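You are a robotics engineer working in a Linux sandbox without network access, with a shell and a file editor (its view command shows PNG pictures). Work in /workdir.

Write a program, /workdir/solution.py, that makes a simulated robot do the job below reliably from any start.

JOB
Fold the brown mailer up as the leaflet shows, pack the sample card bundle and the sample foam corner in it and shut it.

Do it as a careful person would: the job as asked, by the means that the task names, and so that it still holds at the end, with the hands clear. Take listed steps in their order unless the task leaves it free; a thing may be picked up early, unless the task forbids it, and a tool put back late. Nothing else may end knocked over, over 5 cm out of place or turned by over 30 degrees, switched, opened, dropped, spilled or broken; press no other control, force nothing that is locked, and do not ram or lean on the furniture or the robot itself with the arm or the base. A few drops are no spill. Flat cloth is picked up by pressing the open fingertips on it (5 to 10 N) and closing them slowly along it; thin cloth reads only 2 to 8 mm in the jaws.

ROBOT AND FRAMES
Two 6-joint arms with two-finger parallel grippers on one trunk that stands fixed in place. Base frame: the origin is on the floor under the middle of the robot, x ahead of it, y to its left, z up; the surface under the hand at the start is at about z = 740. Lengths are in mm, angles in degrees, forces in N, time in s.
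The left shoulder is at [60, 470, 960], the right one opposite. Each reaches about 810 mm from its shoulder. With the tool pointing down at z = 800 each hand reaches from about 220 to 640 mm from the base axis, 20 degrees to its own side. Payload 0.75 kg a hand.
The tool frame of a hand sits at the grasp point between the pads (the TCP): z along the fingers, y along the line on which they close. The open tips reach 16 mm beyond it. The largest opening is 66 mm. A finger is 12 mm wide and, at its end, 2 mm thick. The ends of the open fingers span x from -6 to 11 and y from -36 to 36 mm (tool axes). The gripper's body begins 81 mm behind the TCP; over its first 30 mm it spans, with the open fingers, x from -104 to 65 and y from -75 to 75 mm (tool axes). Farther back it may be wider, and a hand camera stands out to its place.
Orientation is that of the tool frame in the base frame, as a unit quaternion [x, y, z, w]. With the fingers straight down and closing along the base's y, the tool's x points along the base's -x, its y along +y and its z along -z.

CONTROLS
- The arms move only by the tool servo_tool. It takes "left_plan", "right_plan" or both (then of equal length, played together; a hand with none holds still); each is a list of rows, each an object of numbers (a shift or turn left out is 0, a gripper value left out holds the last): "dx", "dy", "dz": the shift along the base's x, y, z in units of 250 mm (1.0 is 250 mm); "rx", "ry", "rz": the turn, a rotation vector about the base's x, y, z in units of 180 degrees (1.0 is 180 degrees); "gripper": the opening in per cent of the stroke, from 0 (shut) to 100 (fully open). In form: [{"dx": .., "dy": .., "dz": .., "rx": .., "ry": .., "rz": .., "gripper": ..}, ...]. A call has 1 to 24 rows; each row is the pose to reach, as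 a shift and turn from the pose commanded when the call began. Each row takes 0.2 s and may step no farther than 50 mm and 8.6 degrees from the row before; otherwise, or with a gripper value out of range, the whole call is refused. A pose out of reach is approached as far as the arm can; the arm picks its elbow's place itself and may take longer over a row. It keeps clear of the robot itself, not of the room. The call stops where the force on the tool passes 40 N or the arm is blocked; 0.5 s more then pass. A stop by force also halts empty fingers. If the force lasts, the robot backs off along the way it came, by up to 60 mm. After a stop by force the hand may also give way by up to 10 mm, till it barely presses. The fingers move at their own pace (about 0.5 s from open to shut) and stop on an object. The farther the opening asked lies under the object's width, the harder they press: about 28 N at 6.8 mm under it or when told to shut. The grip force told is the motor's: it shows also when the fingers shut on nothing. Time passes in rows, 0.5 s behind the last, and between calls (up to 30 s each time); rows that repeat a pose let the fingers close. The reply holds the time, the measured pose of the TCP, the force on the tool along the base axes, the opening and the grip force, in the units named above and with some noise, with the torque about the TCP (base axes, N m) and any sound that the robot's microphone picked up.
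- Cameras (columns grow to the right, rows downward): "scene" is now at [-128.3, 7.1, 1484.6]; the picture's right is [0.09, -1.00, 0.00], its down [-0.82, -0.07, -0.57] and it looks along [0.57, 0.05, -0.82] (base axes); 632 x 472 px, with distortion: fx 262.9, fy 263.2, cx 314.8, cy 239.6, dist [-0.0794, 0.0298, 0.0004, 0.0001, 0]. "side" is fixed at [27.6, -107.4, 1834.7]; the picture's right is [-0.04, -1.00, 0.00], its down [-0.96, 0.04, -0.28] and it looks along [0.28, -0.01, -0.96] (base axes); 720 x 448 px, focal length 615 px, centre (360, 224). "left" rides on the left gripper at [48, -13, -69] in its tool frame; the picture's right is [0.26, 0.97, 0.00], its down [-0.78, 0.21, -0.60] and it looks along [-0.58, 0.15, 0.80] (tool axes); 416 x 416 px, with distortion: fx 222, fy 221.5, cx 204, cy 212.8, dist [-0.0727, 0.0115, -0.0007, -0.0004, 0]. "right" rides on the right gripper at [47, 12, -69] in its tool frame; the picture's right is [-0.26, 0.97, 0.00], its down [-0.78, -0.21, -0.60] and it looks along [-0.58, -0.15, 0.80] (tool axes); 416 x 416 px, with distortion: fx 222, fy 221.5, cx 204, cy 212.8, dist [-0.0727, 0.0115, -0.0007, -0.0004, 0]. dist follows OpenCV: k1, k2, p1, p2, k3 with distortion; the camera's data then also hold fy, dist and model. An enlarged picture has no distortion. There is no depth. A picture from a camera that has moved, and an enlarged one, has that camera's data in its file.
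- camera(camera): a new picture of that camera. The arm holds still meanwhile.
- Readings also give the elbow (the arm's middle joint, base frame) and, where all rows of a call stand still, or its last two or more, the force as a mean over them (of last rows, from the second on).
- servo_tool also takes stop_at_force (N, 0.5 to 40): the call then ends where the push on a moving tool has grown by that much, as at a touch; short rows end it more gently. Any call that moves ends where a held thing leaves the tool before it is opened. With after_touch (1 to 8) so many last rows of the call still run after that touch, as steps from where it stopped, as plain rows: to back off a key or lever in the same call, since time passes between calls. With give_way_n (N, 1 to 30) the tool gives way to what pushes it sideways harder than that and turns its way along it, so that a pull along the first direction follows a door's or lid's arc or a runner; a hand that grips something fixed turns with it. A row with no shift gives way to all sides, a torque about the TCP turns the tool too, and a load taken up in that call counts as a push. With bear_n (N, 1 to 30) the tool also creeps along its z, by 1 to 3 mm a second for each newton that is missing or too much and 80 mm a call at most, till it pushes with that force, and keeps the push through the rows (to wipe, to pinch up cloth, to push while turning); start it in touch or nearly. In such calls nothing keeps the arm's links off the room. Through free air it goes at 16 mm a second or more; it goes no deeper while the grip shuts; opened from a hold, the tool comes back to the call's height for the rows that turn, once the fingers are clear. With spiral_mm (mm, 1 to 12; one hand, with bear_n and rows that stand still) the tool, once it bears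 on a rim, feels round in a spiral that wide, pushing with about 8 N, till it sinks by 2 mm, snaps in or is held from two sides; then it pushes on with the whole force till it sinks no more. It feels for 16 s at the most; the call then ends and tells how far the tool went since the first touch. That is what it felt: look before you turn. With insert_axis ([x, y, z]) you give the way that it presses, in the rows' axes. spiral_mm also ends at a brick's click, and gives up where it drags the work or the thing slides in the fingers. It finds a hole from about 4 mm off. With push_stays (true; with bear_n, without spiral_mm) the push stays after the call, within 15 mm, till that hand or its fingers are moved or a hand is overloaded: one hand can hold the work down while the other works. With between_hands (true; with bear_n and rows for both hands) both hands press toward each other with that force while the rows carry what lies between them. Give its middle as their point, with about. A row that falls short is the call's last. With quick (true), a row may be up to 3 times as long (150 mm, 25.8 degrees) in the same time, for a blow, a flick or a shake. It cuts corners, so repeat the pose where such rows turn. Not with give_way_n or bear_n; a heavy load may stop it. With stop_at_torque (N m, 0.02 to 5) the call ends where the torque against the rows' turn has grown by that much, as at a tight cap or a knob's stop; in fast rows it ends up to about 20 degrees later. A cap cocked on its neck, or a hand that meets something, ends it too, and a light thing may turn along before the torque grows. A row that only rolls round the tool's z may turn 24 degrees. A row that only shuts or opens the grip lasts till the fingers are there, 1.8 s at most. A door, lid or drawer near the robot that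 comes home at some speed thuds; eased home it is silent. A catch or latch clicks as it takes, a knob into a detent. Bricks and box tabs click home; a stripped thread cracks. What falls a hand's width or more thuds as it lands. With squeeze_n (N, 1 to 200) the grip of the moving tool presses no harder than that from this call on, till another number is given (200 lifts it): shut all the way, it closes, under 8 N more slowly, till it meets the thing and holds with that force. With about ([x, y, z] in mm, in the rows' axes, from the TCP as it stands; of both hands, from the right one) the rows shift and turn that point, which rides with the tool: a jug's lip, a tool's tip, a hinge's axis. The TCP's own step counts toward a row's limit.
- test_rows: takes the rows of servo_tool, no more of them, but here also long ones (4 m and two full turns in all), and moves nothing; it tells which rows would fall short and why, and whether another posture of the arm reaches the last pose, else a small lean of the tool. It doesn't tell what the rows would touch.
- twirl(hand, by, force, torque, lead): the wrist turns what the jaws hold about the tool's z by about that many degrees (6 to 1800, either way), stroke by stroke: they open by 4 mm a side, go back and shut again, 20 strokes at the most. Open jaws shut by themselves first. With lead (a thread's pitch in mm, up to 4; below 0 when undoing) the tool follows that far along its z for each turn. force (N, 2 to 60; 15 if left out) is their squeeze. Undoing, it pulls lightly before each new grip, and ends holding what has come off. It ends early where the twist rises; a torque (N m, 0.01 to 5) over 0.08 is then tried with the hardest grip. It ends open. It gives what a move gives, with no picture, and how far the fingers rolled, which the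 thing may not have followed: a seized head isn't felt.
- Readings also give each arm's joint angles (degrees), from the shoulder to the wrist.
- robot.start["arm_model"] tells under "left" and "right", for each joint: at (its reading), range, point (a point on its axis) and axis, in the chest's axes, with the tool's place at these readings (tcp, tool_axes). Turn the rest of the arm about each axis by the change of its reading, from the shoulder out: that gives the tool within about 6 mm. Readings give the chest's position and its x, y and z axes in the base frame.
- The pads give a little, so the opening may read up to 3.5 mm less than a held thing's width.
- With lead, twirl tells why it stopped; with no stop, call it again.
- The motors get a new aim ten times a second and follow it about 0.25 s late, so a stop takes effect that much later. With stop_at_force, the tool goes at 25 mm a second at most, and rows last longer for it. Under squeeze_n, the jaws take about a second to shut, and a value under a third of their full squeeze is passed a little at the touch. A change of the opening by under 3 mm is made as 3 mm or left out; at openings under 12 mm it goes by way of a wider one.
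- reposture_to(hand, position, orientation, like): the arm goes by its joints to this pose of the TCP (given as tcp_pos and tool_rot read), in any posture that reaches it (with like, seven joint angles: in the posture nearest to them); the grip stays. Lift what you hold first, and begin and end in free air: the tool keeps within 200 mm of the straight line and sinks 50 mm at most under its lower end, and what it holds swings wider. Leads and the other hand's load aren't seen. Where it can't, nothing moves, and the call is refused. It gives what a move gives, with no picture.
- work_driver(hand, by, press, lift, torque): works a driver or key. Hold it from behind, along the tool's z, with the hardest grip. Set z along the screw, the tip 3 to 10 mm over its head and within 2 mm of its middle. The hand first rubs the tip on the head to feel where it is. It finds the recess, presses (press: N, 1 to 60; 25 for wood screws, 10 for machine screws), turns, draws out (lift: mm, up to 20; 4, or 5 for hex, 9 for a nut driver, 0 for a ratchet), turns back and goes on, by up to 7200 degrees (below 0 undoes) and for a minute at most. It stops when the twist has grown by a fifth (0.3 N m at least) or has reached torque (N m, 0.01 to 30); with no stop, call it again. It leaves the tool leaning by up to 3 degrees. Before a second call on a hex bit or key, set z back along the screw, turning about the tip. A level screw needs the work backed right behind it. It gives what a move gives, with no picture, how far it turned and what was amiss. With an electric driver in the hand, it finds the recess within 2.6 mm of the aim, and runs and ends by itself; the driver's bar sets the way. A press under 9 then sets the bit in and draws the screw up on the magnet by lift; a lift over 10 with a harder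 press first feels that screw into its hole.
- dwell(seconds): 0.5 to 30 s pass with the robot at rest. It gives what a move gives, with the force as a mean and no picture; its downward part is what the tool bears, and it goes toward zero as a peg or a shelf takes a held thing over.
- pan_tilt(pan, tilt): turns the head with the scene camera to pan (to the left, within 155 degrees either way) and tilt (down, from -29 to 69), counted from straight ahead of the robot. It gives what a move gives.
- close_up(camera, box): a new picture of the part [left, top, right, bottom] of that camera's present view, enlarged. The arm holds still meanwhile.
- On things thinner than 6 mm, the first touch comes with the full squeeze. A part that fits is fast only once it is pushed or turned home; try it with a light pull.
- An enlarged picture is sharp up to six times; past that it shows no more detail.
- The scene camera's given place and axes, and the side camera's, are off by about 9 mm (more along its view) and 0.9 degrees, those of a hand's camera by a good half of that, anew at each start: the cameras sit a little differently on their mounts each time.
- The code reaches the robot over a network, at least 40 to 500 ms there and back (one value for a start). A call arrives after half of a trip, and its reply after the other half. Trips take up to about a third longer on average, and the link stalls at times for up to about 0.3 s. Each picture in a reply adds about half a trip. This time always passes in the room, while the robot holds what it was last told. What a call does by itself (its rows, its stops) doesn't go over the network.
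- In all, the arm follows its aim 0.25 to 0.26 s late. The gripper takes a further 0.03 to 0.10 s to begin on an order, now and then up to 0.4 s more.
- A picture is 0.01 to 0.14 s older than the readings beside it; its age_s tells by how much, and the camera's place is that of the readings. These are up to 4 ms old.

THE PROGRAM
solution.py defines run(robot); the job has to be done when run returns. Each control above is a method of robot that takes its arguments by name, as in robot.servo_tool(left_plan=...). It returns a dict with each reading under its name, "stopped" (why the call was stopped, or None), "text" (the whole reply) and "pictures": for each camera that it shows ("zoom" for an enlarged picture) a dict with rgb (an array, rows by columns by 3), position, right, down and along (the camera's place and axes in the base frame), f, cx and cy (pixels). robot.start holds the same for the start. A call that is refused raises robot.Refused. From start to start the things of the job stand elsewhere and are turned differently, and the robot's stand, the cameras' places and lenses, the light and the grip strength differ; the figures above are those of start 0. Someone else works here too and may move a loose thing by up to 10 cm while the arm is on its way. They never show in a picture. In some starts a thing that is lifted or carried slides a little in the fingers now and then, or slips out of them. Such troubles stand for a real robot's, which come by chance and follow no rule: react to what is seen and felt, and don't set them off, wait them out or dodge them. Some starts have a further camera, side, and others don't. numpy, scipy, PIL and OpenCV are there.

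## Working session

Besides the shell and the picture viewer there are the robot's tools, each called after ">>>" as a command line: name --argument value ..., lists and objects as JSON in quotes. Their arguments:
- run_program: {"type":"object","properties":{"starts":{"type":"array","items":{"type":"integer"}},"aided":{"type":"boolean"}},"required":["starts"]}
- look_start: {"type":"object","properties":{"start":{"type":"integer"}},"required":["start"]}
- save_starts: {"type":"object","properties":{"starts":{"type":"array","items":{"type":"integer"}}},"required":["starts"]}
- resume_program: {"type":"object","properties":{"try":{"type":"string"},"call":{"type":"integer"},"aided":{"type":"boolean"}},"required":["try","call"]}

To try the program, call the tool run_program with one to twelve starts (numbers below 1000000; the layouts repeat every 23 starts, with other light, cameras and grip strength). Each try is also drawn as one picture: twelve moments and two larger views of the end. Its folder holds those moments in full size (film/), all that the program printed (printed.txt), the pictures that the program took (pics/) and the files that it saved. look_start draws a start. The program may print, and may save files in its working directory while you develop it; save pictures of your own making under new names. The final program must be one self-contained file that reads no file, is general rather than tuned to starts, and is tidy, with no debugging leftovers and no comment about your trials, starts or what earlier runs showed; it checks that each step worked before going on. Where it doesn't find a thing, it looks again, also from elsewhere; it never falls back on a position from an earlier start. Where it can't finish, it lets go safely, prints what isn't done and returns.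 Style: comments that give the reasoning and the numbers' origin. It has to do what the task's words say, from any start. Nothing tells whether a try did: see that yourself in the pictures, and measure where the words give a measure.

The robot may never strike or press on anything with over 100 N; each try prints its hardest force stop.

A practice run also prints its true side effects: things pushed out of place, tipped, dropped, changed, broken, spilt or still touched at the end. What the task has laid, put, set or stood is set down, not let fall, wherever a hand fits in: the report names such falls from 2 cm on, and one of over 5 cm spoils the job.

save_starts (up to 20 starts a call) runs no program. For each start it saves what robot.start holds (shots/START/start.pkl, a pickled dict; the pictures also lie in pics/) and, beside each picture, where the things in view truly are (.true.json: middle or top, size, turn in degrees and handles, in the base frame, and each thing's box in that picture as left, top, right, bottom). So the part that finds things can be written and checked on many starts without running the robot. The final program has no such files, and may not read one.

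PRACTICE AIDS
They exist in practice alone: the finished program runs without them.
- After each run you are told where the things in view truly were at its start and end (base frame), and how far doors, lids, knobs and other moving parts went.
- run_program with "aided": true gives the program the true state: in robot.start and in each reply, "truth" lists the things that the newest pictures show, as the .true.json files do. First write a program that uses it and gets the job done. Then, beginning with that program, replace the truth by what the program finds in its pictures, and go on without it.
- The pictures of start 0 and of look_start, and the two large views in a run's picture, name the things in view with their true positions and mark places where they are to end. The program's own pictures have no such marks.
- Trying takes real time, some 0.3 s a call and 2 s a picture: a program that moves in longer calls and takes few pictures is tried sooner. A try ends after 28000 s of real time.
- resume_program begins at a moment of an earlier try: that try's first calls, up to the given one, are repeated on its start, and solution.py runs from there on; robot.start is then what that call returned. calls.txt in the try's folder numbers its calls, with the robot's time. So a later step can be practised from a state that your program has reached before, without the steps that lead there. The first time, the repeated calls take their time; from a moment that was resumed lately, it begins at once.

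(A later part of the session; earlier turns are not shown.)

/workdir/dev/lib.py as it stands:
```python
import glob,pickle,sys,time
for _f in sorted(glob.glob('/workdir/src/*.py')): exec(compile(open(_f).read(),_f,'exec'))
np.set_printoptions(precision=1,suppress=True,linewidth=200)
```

```bash
cd /workdir; cat src/j_job.py; cat dev/mk.sh; cat solution.py; ls dev
```

```text
# ---------------------------------------------------------------- the job
class Job(Packer):
    def work_place(self, x, y, yaw, footholds):
        """The place nearest to x, y at which the fingertips find the table under the given spots of the mailer."""
        def cost(place):
            short = 6 - depth_in(self.room.table, place.world([(*spot, 0) for spot in footholds])).min()
            return 20 * max(short, 0) + 2 * abs(place.x - x) + abs(place.y - y)

        return min((Mailer(x + dx, y + dy, yaw) for dx in range(0, 31, 10) for dy in range(-100, 1, 10)), key=cost)

    @staticmethod
    def swept(stations):
        """Points of the flat blank's outline as it is slid through some places."""
        corners = np.vstack([panel['outline'] for panel in PANELS.values()])
        corners = np.c_[corners, np.zeros(len(corners))]
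        return np.vstack([a.toward(b, part).world(corners) for a, b in zip(stations, stations[1:]) for part in np.linspace(0.15, 1, 7)])

    def route(self, goal):
        """Places to slide the blank through so that its lid passes the leaflet."""
        start = self.mailer
        routes = [[goal]] + [[Mailer(start.x, y, yaw), goal] for y in (goal.y, goal.y + 45) for yaw in (start.yaw, goal.yaw)]
        return max(routes, key=lambda route: min(self.room.off_leaflet(self.swept([start] + route)), 10) - 2 * len(route))

    def clear(self):
        for hand in HANDS:
            if self.arm[hand].push.any():
                self.let_go(hand)
        self.rest(*HANDS)

    def attempt(self, act, place=None):
        """Does a step with the mailer in its place, anew if it was moved meanwhile, and takes the hands away.

        One stop may be the joints' friction; at the second the step is broken off. Returns whether it was carried out.
        """
        for _ in range(4):
            trouble, done, self.patience = None, False, 1
            try:
                if place:
                    self.place(place)
                done = act() is not False
            except (Moved, Blocked) as reason:
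                trouble = reason
            self.patience = np.inf
            if trouble:
                self.say('TROUBLE', trouble)
                self.retreat()
            self.clear()
            if not isinstance(trouble, Moved):
                return done
            self.look()
        raise trouble

    def crease(self, name, least, expected, place, act, tries=4):
        """Works a crease, with the mailer in its place, until it is seen to stay folded by at least so much."""
        while self.mailer.folds[name] < least:
            if tries == 0:
                raise Failed(f'the {name} panel does not stay folded')
            tries -= 1
            self.look(expected if self.attempt(act, place) else {}, [name])

    def loosen(self, name, least, most, hand, place, crease, outward, camera, span):
        """Lifts a flat panel toward most degrees, again and again, until it stays off the table by least."""
        def act():
            self.first_lift(hand, self.grip_at(crease, outward, camera), span, min(54, most - max(self.mailer.folds[name], 0)))

        self.crease(name, least, {name: least + 5}, place, act, 6)

    def make_space(self):
        self.for_back = self.work_place(338, 112, -65, [(60, -120), (-150, 178)])
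        self.for_front = self.work_place(395, 10, -90, [(-232, -26), (232, -26), (-125, -95), (125, -95)])
        self.for_box = self.work_place(345, self.for_front.y, -90, [(-235, 0), (235, 0)])
        self.for_ears = Mailer(self.for_box.x - 7, self.for_box.y, -94)
        route = self.route(self.for_back)
        lying = self.swept([self.mailer] + route)
        later = self.swept([self.for_back, self.for_front, self.for_box])
        for name in PACKING:
            self.put_aside(name, np.vstack([lying, later[later[:, 0] < 540]]))
        self.look()
        for place in self.route(self.for_back)[:-1]:
            self.place(place, 25)

    def raise_back_wall(self):
        def act():
            self.hold('right', (75, -41), aim([-0.75, 0, -1], [0, -1, 0]), 20)
            if self.mailer.folds['back'] < 16:
                self.hook_lid()
            self.fold_back()

        # The front wall's first lift needs the room that the lid will take.
        self.loosen('front', 22, 68, 'left', self.for_back, (60, -HALF_Y), (0, -1), [-1, 0, 0], 63)
        self.loosen('left wing', 10, 45, 'left', self.for_back, (-82, 178), (-1, 0), [0, 1, 0], 56)
        self.crease('back', 44, {'back': 58}, self.for_back, act)

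    def raise_front_wall(self):
        def act():
            self.hold('right', (76, 20), aim([-0.75, 0.05, -1], [1, 0, 0]), 19)
            if self.mailer.folds['front'] > 42 or self.raise_front('left'):
                self.overfold_front('left')

        # So do the first lifts of the inner walls need the room that the ears will take.
        for hand, s in SIDE.items():
            self.loosen(f'{hand} inner', 14, 60, hand, self.for_front, (s * 163.1, -26), (s, 0), [0, -1, 0], 63)
        self.crease('front', 72, {'front': 84, 'left front ear': -30, 'right front ear': -30}, self.for_front, act)

    def fold_ears(self):
        beside_left = ((-75, 30), aim([0.75, 0, -1], [-0.87, -0.5, 0]))
        for hand, wall, place, fold, holder in (
                ('left', 'front', self.for_front, self.fold_front_ear, ((66, 5), aim([-0.7, 0, -1], [1, 0, 0]))),
                ('right', 'front', self.for_front, self.fold_front_ear, beside_left),
                ('right', 'back', self.for_ears, self.fold_back_ear, beside_left),
                ('left', 'back', self.for_ears, self.fold_back_ear, ((20, 0), aim([-0.2, 0, -1], [-1, 0, 0])))):
            ear = f'{hand} {wall} ear'
            self.crease(ear, 68, {ear: 86}, place, lambda: (self.hold(OTHER[hand], *holder, 20), fold(hand)))

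    def build_right(self):
        self.clamp_ear('left')
        self.roll_side('right')
        self.shift('left', 0 * UP, 30)
        self.shift('left', [0, -25, 110])

    def build_left(self):
        self.hold('right', (46, 2), aim([-0.22, 0.28, -1], [0, 1, 0]), 24)
        if self.mailer.folds['left outer'] < 12:
            # The wing, which was bent to lift the lid by, would now be in the wall's way.
            if self.mailer.folds['left wing'] > 6:
                self.turn_wing('left', -14, 0)
            self.raise_side('left')
            self.mailer = self.mailer.but({'left outer': 32})
        self.roll_side('left')
        self.shift('right', [4, 0, 14], step=6, free=False)
        self.shift('right', [25, -15, 75])
        self.shift('right', [60, -40, 20])

    def build_side(self, hand, roll):
        outer, top, inner = (f'{hand} {part}' for part in ('outer', 'top', 'inner'))
        upright = dict.fromkeys((outer, top, inner, 'front', 'back', f'{hand} front ear', f'{hand} back ear'), 90)

        def act():
            # Under a wall that has sprung back there is no room for a finger to slide the mailer by.
            self.place(self.for_front, 12 if self.mailer.folds[top] < 20 else 40)
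            roll()
            self.seat_side(hand)
            self.shift(hand, 0 * UP, OPEN)
            self.shift(hand, [0, -20, 90])

        for _ in range(3):
            # A wall that is not locked springs back, its top strip creased or not, and so does the back wall.
            back = min(self.mailer.folds['back'] + 8, 90)
            sprung = [{outer: 50, top: 39, inner: 71, 'back': back}, {outer: 50, top: 2, inner: 64, 'back': back}]
            self.attempt(act)
            if self.look_among([upright, {}] + sprung, [f'{hand} wing']) is upright:
                # The tabs have caught; a push on the middle of the wall takes them right home.
                self.attempt(lambda: self.hold_wall(hand, -10, 24))
                return self.look(upright)
            self.look({}, [outer, 'back'])
        raise Failed(f'the {hand} wall is not locked')

    def build_right_side(self):
        def act():
            self.hold('left', (-12, 0), aim([0.22, 0, -1], [1, -0.2, 0]), 22)
            self.raise_side('right')

        self.crease('right outer', 20, {'right outer': 34}, self.for_front, act)
        self.look({}, ['back'])
        self.build_side('right', self.build_right)

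    def pack_both(self):
        self.place(self.for_box)
        self.make_room(self.pack('card bundle'))
        self.lift_off('left')
        self.pack('foam corner')
        self.lift_off('right')

    def survey_lid(self, expected):
        """Measures the lid, its flap and its wings by their silhouettes; returns the scene camera's view.

        From the front a leaning lid looks like a folded flap, so the right hand's camera adds a view from the side.
        A wing that is folded far enough shows in neither, and keeps its expected angle unless it is seen to stand out.
        """
        front = self.look(expected)
        self.swing(right=self.way([265, -10, 300], aim([-0.15, 0, -1], [1, 0, 0]), OPEN))
        side = self.hand_view('right')
        side = View(side.data, white_balance(side)).at(side.position, side.axes)
        self.rest('right')
        self.mailer = fit_lid([front, side], self.mailer)
        self.say('lid', *[self.mailer.folds[name] for name in carried('lid')])
        return front

    def crease_lid(self):
        """Does whatever is still to do until the lid stands upright with its wings and its flap folded in."""
        def upright():
            self.hold_edge('left', -10, 18)
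            self.open_lid('right')

        def wing(hand):
            self.hold_wall(OTHER[hand], -20, 20)
            # Turned to 110 degrees, a wing springs back to 58.
            if self.mailer.folds[f'{hand} wing'] < 48 and not self.turn_wing(hand, 110, 58):
                return False
            pinched = self.pinch_wing(hand)
            if pinched and hand == 'left':           # the pinch steadies the lid for its flap
                self.touch('left', Way(*self.arm['left'].pose(), 0, -7 * UP))
                self.let_go('right')
                self.fold_flap('right')
                self.rest('right')
            self.release_wing(hand)
            return pinched

        for _ in range(8):
            folds = self.mailer.folds
            if folds['lid'] > 20:
                act, expected = upright, {}
            elif folds['right wing'] < 85:
                act, expected = lambda: wing('right'), {'right wing': 95}
            elif folds['left wing'] < 85 or folds['flap'] < 48:
                act, expected = lambda: wing('left'), {'left wing': 102}
            else:
                return
            self.survey_lid(expected if self.attempt(act, self.for_box) else {})
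        raise Failed('the wings and the flap do not stay folded')

    def fold_wings(self):
        self.survey_lid({'left wing': 0, 'right wing': 0})
        self.crease_lid()

    def is_flush(self, view):
        """Shut, the top is one evenly lit plane right up to the front wall.

        The flap of a lid that is 6 mm ajar shows as a strip half as bright as the top.
        """
        top = view.project(self.mailer.world(np.stack(np.broadcast_arrays(np.arange(-70, 71, 2), np.arange(-51, 47, 2)[:, None], 66), -1)))
        rows = np.percentile(sample(view.bright, top), 80, axis=1)      # passes over the print
        self.say('flush?', rows.min() / rows.max())
        return rows.min() > 0.8 * rows.max()

    def shut(self):
        tucked = False
        for _ in range(5):
            if tucked:                               # the flap is inside, so a push on the lid is all that is missing
                self.attempt(lambda: self.hold('right', (10, -30, 66), aim([-0.2, 0, -1], [1, 0, 0]), 14))
            else:
                self.crease_lid()
                self.attempt(lambda: (self.hold_edge('left', -10, 18), self.shut_lid('right')), self.for_box)
            view = self.survey_lid({'flap': 90})
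            folds = self.mailer.folds
            tucked = folds['lid'] > 66 and min(folds['flap'], folds['left wing'], folds['right wing']) > 70
            if tucked and folds['lid'] > 84 and self.is_flush(view):
                return
        raise Failed('the lid is not shut')

    def steps(self):
        return [('cal', 'finding the mailer', self.prepare),
                ('space', 'making room', self.make_space),
                ('back', 'raising the back wall', self.raise_back_wall),
                ('front', 'raising the front wall', self.raise_front_wall),
                ('ears', 'folding the ears in', self.fold_ears),
                ('right', 'locking the right wall', self.build_right_side),
                ('left', 'locking the left wall', lambda: self.build_side('left', self.build_left)),
                ('packed', 'packing the card bundle and the foam corner', self.pack_both),
                ('wings', 'folding the wings and the flap in', self.fold_wings),
                ('shut', 'shutting the lid', self.shut)]

    def back_off(self):
        """Lets go by undoing the last moves, which also puts back what a hand carries, and takes the hands away."""
        self.patience = np.inf
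        with contextlib.suppress(Failed, self.robot.Refused):
            self.retreat()
            for hand in HANDS:
                self.reposture(hand, REST[hand], DOWN)


def run(robot):
    job = Job(robot)
    steps = job.steps()
    for number, (_, _, step) in enumerate(steps):
        try:
            step()
        except (Failed, robot.Refused) as reason:
            job.back_off()
            print(f'Stopped: {reason}. Not done:', ', '.join(title for _, title, _ in steps[number:]) + '.')
            return
    print('The mailer is folded, packed and shut.')
#!/bin/bash
# mk.sh "args of go"
printf "import sys; sys.path.insert(0,'/workdir/dev')\nfrom go import *\ndef run(robot): go(robot,$1)\n" > /workdir/solution.py
import sys; sys.path.insert(0,'/workdir/dev')
from go import *
def run(robot): go(robot,cheat=False)
__pycache__
an1.py
base.py
build.py
coll.py
crop.py
ctl.py
devjob.py
dry.py
ds.py
ed.py
go.py
h1.py
h2.py
h3.py
h4.py
h5.py
h6.py
h7.py
hs.py
kin.py
lagchk.py
lay.py
lay2.py
lib.py
ls.py
mk.sh
mm.sh
mv.py
n.sh
old_h_fold_1.txt
ov.py
q.py
rect.py
s1.py
s2.py
s3.py
s4.py
s5.py
see.py
show.py
sim.py
t1.py
t10.py
t2.py
t20.py
t21.py
t22.py
t23.py
t24.py
t25.py
t26.py
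t27.py
t3.py
t30.py
t31.py
t32.py
t33.py
t34.py
t35.py
t36.py
t4.py
t40.py
t41.py
t42.py
t43.py
t44.py
t45.py
t46.py
t47.py
t48.py
t5.py
t50.py
t51.py
t52.py
t6.py
t60.py
t61.py
t62.py
t63.py
t64.py
t65.py
t66.py
t67.py
t68.py
t69.py
t7.py
t70.py
t71.py
t72.py
t73.py
t74.py
t75.py
t76.py
t77.py
t8.py
t9.py
tf.py
tops.py
vis.py
x1.py
```

```bash
cd /workdir; cat dev/go.py; cat dev/dry.py; cat dev/n.sh; which pyflakes flake8 pylint pycodestyle; python3 -c "import pyflakes" ; python3 --version; ls runs | tail -15; ls runs/115_start0
```

```text
from devjob import *
from coll import *
import traceback
def go(robot,ck=None,first=None,last=None,cheat=True,notes=True,setup=None):
    if ck: ck='/workdir/runs/%s/ck_%s.pkl'%tuple(ck.split(':'))
    j=begin(robot,Job,ck); D=getattr(j,'dry',0); j.cheat=cheat
    out=sys.stdout
    if not D: sys.stdout=open('notes.txt','w',buffering=1)
    if not notes: j.note=lambda t:0; j.foot=lambda h,t:0
    if D:
        st=int(os.environ.get('ST',12)); watch(j,os.environ.get('PAN','') or False)
        L=glob.glob('/workdir/runs/084_start%d/log.pkl'%st)
        if L: p=[p for k,p in pickle.load(open(L[0],'rb')) if p['tag']=='all'][0]; v=View(p).moved(p['scene_error'])
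        else: v=View(pickle.load(open('/workdir/shots/%d/start.pkl'%st,'rb'))['pictures']['scene'])
        v=View(v.data,white_balance(v)).at(v.position,v.axes); m0=search_mailer(v,Mailer(350,0,0),range(0,360,4),260)
        j.room=Room(v,m0); T={n:find_thing(v,n,np.array([450,0,0]),(230,540)) for n in PACKING}
        if not ck: j.mailer=m0
        j.confirm=lambda:0; j.look_among=lambda o,m:(j.look(o[0]),o[0])[1]; j.is_flush=lambda v:True; j.survey_lid=lambda e:drysurvey(j,e); j.find=lambda n:T[n]; j.hand_view=lambda h:0; j.holds=lambda n:True; j.say=lambda *a:(a[0] in('park','load','TROUBLE')) and say(j,*a)
        import lib; lib.find_thing=lambda v,n,*a,**k:T[n]
        sd=j.set_down
        def set_down(t,*a): T[t.name]=t; return sd(t,*a)
        j.set_down=set_down
    if setup: setup(j)
    S=[(n,f) for n,_,f in j.steps()]; names=[n for n,_ in S]
    if ck and not first: first=names[names.index(ck.split('ck_')[1][:-4])+1]
    try:
        for n,f in S[names.index(first or 'cal'):names.index(last or 'shut')+1]:
            f(); check(j,n)
            if D: print('==',n)
            if n=='shut': print('DONE',file=out)
    except Failed as e: print('FAILED',e); print('FAILED',e,file=out); D or j.back_off()
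    except Exception: traceback.print_exc(file=out)
    finally: sys.stdout=out; end(j)
    return j
def drysurvey(j,e):
    j.swing(right=j.way([265, -10, 300], aim([-0.15, 0, -1], [1, 0, 0]), OPEN)); j.rest('right'); f=dict(e)
    if e.get('left wing',0)>90: f['flap']=64
    if not e: f.update(lid=4,flap=30)
    if 'flap' in e:
        j.nshut=getattr(j,'nshut',0)+1; f.update([{},dict(lid=45,flap=30),dict(lid=78,flap=92),dict(lid=90)][j.nshut])
    j.mailer=j.mailer.but(f); print('survey',f)
def guard(j):
    f=j.fold_front_ear
    def g(h):
        f(h); v=tf(j,'front',(0,-70,30),100); print('   front after ear',v,tf.__globals__['fs'](tfolds(j.robot.truth)))
        if v<74 or tfolds(j.robot.truth).get(h+' front ear',90)<60: raise Failed('front %.0f'%v)
    if not getattr(j,'dry',0): j.fold_front_ear=g
def pick_ck(robot,cks):
    """Chooses among checkpoints 'try:ck' the one whose joint readings fit robot.start."""
    def dist(c):
        r=pickle.load(open('/workdir/runs/%s/ck_%s.pkl'%tuple(c.split(':')),'rb'))['reply']
        return sum(np.abs(np.array(r[h+'_joint angles'])-robot.start[h+'_joint angles']).sum() for h in HANDS)+abs(r['time']-robot.start['time'])/10
    return min(cks,key=dist)
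def multi(robot,jobs,**k):
    c=pick_ck(robot,list(jobs)); print('ck',c); return go(robot,c,*jobs[c],cheat=False,**k)
import sys,os,runpy; sys.path.insert(0,'/workdir/dev')
import devjob
os.makedirs('/tmp/dry',exist_ok=True); os.chdir('/tmp/dry')
runpy.run_path('/workdir/solution.py')['run'](devjob.Dry())
#!/bin/bash
# notes of the last run, or of run $1 (e.g. 109_start3); $2 = width
d=$(ls -d /workdir/runs/${1:-}* | tail -1); [ -d /workdir/runs/$1 -a -n "$1" ] && d=/workdir/runs/$1
sed 's/ (the readings are from after the stop)//; s/; the commanded pose is now the measured one//' $d/notes.txt | cut -c1-${2:-175}
Python 3.13.15
114_start6
114_start7
114_start8
115_start0
115_start10
115_start12
115_start13
115_start15
115_start16
115_start18
115_start21
115_start22
115_start3
115_start4
115_start8
calls.txt
ck_118.pkl
ck_135.pkl
ck_159.pkl
ck_189.pkl
ck_199.pkl
ck_209.pkl
ck_226.pkl
ck_244.pkl
ck_272.pkl
ck_299.pkl
ck_326.pkl
ck_336.pkl
ck_357.pkl
ck_379.pkl
ck_389.pkl
ck_412.pkl
ck_413.pkl
ck_460.pkl
ck_463.pkl
ck_468.pkl
ck_473.pkl
ck_481.pkl
ck_545.pkl
ck_546.pkl
ck_547.pkl
ck_548.pkl
ck_556.pkl
ck_566.pkl
ck_567.pkl
ck_586.pkl
ck_610.pkl
ck_628.pkl
ck_653.pkl
ck_666.pkl
ck_669.pkl
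ck_700.pkl
ck_703.pkl
ck_73.pkl
ck_758.pkl
ck_761.pkl
ck_801.pkl
ck_804.pkl
ck_86.pkl
ck_96.pkl
ck_back.pkl
ck_cal.pkl
ck_ears.pkl
ck_front.pkl
ck_left.pkl
ck_packed.pkl
ck_right.pkl
ck_shut.pkl
ck_space.pkl
ck_wings.pkl
film
film.png
log.pkl
moves.pkl
notes.txt
pics
printed.txt
solution.pywhich: no pyflakes in (/usr/local/sbin:/usr/local/bin:/usr/sbin:/usr/bin:/sbin:/bin)
which: no flake8 in (/usr/local/sbin:/usr/local/bin:/usr/sbin:/usr/bin:/sbin:/bin)
which: no pylint in (/usr/local/sbin:/usr/local/bin:/usr/sbin:/usr/bin:/sbin:/bin)
which: no pycodestyle in (/usr/local/sbin:/usr/local/bin:/usr/sbin:/usr/bin:/sbin:/bin)
Traceback (most recent call last):
  File "<string>", line 1, in <module>
    import pyflakes
ModuleNotFoundError: No module named 'pyflakes'
```

```bash
cd /workdir; cat dev/devjob.py | head -150
```

```text
from lib import *
import os
SHORT={'front wall':'front','back wall':'back','lid':'lid','tuck flap':'flap'}
for _h in HANDS: SHORT.update({_h+' outer wall':_h+' outer',_h+' wall top':_h+' top',_h+' inner wall':_h+' inner',_h+' front ear':_h+' front ear',_h+' back ear':_h+' back ear',_h+' lid wing':_h+' wing'})
def tfolds(truth): return {SHORT[t['name'][13:]]:t['now'] for t in truth or [] if 'now' in t}
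def tpose(truth):
    for t in truth or []:
        if t['name']=='brown mailer': return t['centre'][:2]+[t['yaw'],t['tilt']]
    return []
def ab(n): return ''.join(w[0] for w in n.split()) if ' ' in n else n
def fs(f,lim=1.5): return ' '.join('%s=%.0f'%(ab(k),v) for k,v in sorted(f.items()) if abs(v)>lim)
class Rec:
    def __init__(s,robot): s.robot=robot; s.start=robot.start; s.log=[]; s.n=0; s.truth=None; s.job=None; s.tag=''; s.Refused=robot.Refused
    def __getattr__(s,name):
        f=getattr(s.robot,name)
        def call(**kw):
            r=f(**kw); s.n+=1
            if r.get('stopped'): print('STOP',s.n,r['stopped'])
            if 'sound' in r.get('text','').lower() or 'click' in r.get('text','').lower(): print('HEARD',s.n,r.get('heard','?'+r['text'][-80:]))
            for c,p in (r.get('pictures') or {}).items():
                if name not in('camera','close_up'): continue
                s.truth=r.get('truth'); p=dict(p); p['truth']=s.truth; p['tag']=s.tag; p['n']=s.n; p['state']={k:v for k,v in s.job.reply.items() if k not in('pictures','text','truth','arm_model')}
                j=s.job; p['scene_error']=j.scene_error; p['gains']=j.gains; p['mailer']=j.mailer and (j.mailer.x,j.mailer.y,j.mailer.yaw,dict(j.mailer.folds)); p['errors']={h:j.arm[h].errors for h in HANDS}; p['guess']=s.__dict__.get('guess'); p['mounts']={h:(j.arm[h].mount.position,j.arm[h].mount.axes,j.arm[h].pose()) for h in HANDS if hasattr(j.arm[h],'mount')}
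                s.log.append((kw.get('camera')+('_zoom' if c=='zoom' else ''),p))
            return r
        return call
def begin(robot,cls,ck=None):
    rec=Rec(robot)
    if ck:
        d=pickle.load(open(ck,'rb')); j=object.__new__(cls); j.gains=(1,1,1); j.clicks=0; j.stopped=''; j.patience=np.inf; j.order=list(HANDS); j.__dict__.update(d['job']); j.robot=rec; rec.n=d['n']; j.reply=d['reply']; [(a.__dict__.setdefault('synced',True),a.__dict__.setdefault('trail',[])) for a in j.arm.values()]
    else: j=cls(rec)
    rec.job=j; return j
def check(j,name):
    if getattr(j,'dry',0): return
    d={k:v for k,v in j.__dict__.items() if k not in('robot','reply') and not callable(v)}
    o=d['overview'].at(d['overview'].position,d['overview'].axes); d['overview']=o
    for v in [o]+[a.mount for a in j.arm.values() if hasattr(a,'mount')]:
        for k in ('rgb','bright','brown','robot'): v.__dict__.pop(k,None)
        v.data={k:x for k,x in v.data.items() if k!='rgb'}
    pickle.dump(dict(job=d,n=j.robot.n,reply={k:v for k,v in j.reply.items() if k!='pictures'}),open('ck_%s.pkl'%name,'wb')); isinstance(name,str) and print('CK',name,j.robot.n)
def end(j): pickle.dump(j.robot.log,open('log.pkl','wb'))
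def peek(j,tag,P=None,rad=150):
    j.robot.tag=tag
    if P is None: v=j.mailer_view(j.mailer)
    else: v=j.close_up(j.mailer.world(np.array(P)+rad*np.array([[1,0,0],[-1,0,0],[0,1,0],[0,-1,0]])))
    j.robot.tag=''; f=tfolds(j.robot.truth); print(tag,'|',fs(f),tpose(j.robot.truth)); return v,f
def tip(j,h,t=TIP): p,R=j.arm[h].pose(); return j.mailer.local(p+R@t)
def rep(j,h,tag='',t=TIP):
    a=j.arm[h]; p,R=a.pose(a.wanted); print(tag,h[0],'want',j.mailer.local(p+R@t),'at',tip(j,h,t),'F',a.force@j.mailer.axes)
def at(j,P,R,g=None,t=TIP,F=(0,0,0)):
    R=j.mailer.axes@R; return Way(j.mailer.world(P)-R@t,R,g,j.mailer.axes@F)
class Dry:
    start=None; Refused=Exception
    def dwell(s,**k): return s.job.reply
def dry(j):
    def play(commands,**o):
        for h,p in commands.items():
            a=j.arm[h]; a.command=p[-1][0]; a.q=a.command+a.lag(a.command,0)
            for q,g in p:
                if g is not None: a.opening=g; a.width=max(g,6)
            P,R=a.pose(); z=min((P+R@(TIP+[0,s*a.opening/2,0]))[2] for s in(-1,1)); a.force=np.array([0,0,3*max(0,2-z)])
        return True
    for a in j.arm.values(): a.lag_terms=a.lag_terms*0; a.learn=lambda k:0; a.lead=lambda q,p:0*q
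    def reposture(h,p,R,bend=1):
        a=j.arm[h]; q=a.posture(p,R,bend)
        if q is None: raise Failed('reposture %s'%p)
        j.play({h:[(x,None) for x in np.linspace(a.q,q,20)]}); a.wanted=q; a.push=np.zeros(3); a.trim=np.zeros(3); a.synced=True
    j.reposture=reposture
    j.play=play; j.close_up=lambda *a,**k:None; j.picture=lambda *a,**k:None; j.mailer_view=lambda *a,**k:None
    j.fit_mailer=lambda v,g,*a,**k:(g,300,1.0); j.robot.robot.job=j; j.dry=True
_begin=begin
def begin(robot,cls,ck=None):
    if isinstance(robot,Dry) and not ck:
        robot.start=pickle.load(open('/workdir/shots/12/start.pkl','rb')); j=_begin(robot,cls); j.mailer=Mailer(*eval(os.environ.get('M','387,130,-88')))
        for h,a in j.arm.items(): a.q=a.wanted=a.command=a.solve(REST[h],DOWN,a.q); a.synced=True
        j.prepare=lambda:None
    else: j=_begin(robot,cls,ck)
    if isinstance(robot,Dry): dry(j)
    return j

def trace(j):
    move=j.move; j.robot.moves=[]
    def wrapped(ways,**o):
        q0={h:j.arm[h].q for h in ways}; ok=move(ways,**o)
        for h in ways:
            a=j.arm[h]; p,R,pts,ax=a.chain(a.q)
            j.robot.moves.append(dict(h=h,q=a.q,q0=q0[h],qc=a.command,want=a.wanted,s=a.heading,g=a.load(a.q),F=a.force,T=np.array(j.reply.get(h+'_wrist_torque',[0,0,0])),free=o.get('free',True),J=np.r_[np.cross(ax,p-pts).T,ax.T],R=R,tag=j.robot.tag,n=j.robot.n))
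        return ok
    j.move=wrapped
def end(j):
    pickle.dump(j.robot.log,open('log.pkl','wb')); pickle.dump(j.robot.__dict__.get('moves',[]),open('moves.pkl','wb'))
def tf(j,n=None,P=(0,-60,30),r=110):
    j.close_up(j.mailer.world(np.array(P)+r*np.array([[1,0,0],[-1,0,0],[0,1,0],[0,-1,0]]))); f=tfolds(j.robot.truth)
    return f.get(n,np.nan) if n else fs(f)
def hover(j,h,w,tol=0.8):
    a=j.arm[h]; off=np.zeros(3)
    for k in range(4):
        j.move({h:[Way(w.p+off,w.R,w.opening)]},free=k==0); e=w.p-a.pose()[0]
        if np.abs(e[:2]).max()<tol: break
        off=off+e*[1,1,0]
    return j.mailer.axes.T@off
def relook(j,tag='look'):
    v,f=peek(j,tag); j.mailer=j.fit_mailer(v,j.mailer.but(f))[0]
def wait(j,s): j.take(j.robot.dwell(seconds=s))
def note(j,tag):
    j.robot.tag=tag; j.close_up(j.mailer.world(np.array([[230,0,0],[-230,0,0],[0,200,100],[0,-120,0]]))); j.robot.tag=''
    if getattr(j,'dry',0): return
    s=' '.join('%s%s w%.0f F%s'%(h[0],np.round(j.where(h)).astype(int).tolist(),j.arm[h].width,np.round(j.arm[h].force@j.mailer.axes).astype(int).tolist()) for h in HANDS if j.where(h)[2]<170).replace(', ',',')
    f=tfolds(j.robot.truth); f={k:v for k,v in f.items() if abs(v-j.mailer.folds[k])>4}
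    print(' ',tag,s,'|',fs(f,-1),str(tpose(j.robot.truth)).replace('.0','').replace(' ',''),things(j) if tag in('over','pushed') else '')
Hands.note=note
def relook(j,tag='look',dryf=None):
    if getattr(j,'dry',0): j.mailer=j.mailer.but(dryf); return
    j.robot.tag=tag; v=j.mailer_view(j.mailer); j.robot.tag=''; f=tfolds(j.robot.truth); m,c,s=j.fit_mailer(v,j.mailer.but(f),slack=14); j.mailer=m
    print(tag,'|',fs(f),tpose(j.robot.truth),'fit %.0f %.0f %.1f n%d %.2f'%(m.x,m.y,m.yaw,c,s))
def fold(j,**f):
    j.mailer=j.mailer.but({k.replace('_',' '):v for k,v in f.items()})

def need(j,name,lo,hi=999):
    if getattr(j,'dry',0): return
    v=tfolds(j.robot.truth).get(name)
    if v is not None and not lo<=v<=hi: raise Failed('%s=%.0f'%(name,v))

def resync(j):
    if getattr(j,'dry',0):
        for a in j.arm.values(): a.synced=True
        return
    L=pickle.load(open('/workdir/runs/051_start12/ck_ri.pkl','rb'))['job']['arm']
    for h in HANDS: j.arm[h].lag_terms=L[h].lag_terms; j.arm[h].lag_doubt=L[h].lag_doubt; j.reposture(h,REST[h],DOWN)
def foot(j,h,tag):
    j.robot.tag=tag; j.close_up(j.mailer.world(np.array([[150,0,0],[-150,0,0],[0,100,100],[0,-80,0]]))); j.robot.tag=''
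    if getattr(j,'dry',0): return
    f=tfolds(j.robot.truth); o,t,i=[f.get(h+' '+n,np.nan) for n in('outer','top','inner')]; a=np.radians(np.cumsum([o,t,i])); L=np.array([63.1,6.8,65.3])
    s=' '.join('%s%s w%.1f F%s'%(k[0],np.round(j.where(k)).astype(int).tolist(),j.arm[k].width,np.round(j.arm[k].force@j.mailer.axes).astype(int).tolist()) for k in HANDS).replace(', ',',')
    print(' ',tag,s,'g%.0f'%j.reply[h+'_grip_force'],'| %.1f %.1f %.1f foot u%.1f z%.1f'%(o,t,i,93.2+L@np.cos(a),1.5+L@np.sin(a)),'b%.0f f%.0f'%(f.get('back',np.nan),f.get('front',np.nan)),str(tpose(j.robot.truth)).replace('.0','').replace(' ',''))
Hands.foot=foot

def say(j,*a): print('   ',*[np.round(x,2) if isinstance(x,(float,np.floating)) else x for x in a])
Arms.say=say
def things(j):
    out=''
    for t in j.robot.truth or []:
        if t['name'].startswith('sample'): out+=' %s%s yaw%.0f t%.0f'%(t['name'][7],np.round(j.mailer.local(np.array(t['centre'])-TABLE)).astype(int).tolist(),wrap(t['yaw']-j.mailer.yaw),t.get('tilt',0))
    return out
_look=Cell.look
def devlook(j,expected=None,measure=()):
    if getattr(j,'dry',0): j.mailer=j.mailer.but(expected); return
    j.robot.tag='look:'+','.join(measure); g=j.mailer.but(expected); j.robot.guess=(g.x,g.y,g.yaw,dict(g.folds)); v=_look(j,expected,measure); j.robot.tag=''
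    f=tfolds(j.robot.truth); m=j.mailer; tp=tpose(j.robot.truth)
    s=' '.join('%s=%.0f/%.0f'%(ab(k),m.folds[k],f.get(k,np.nan)) for k in measure)
```

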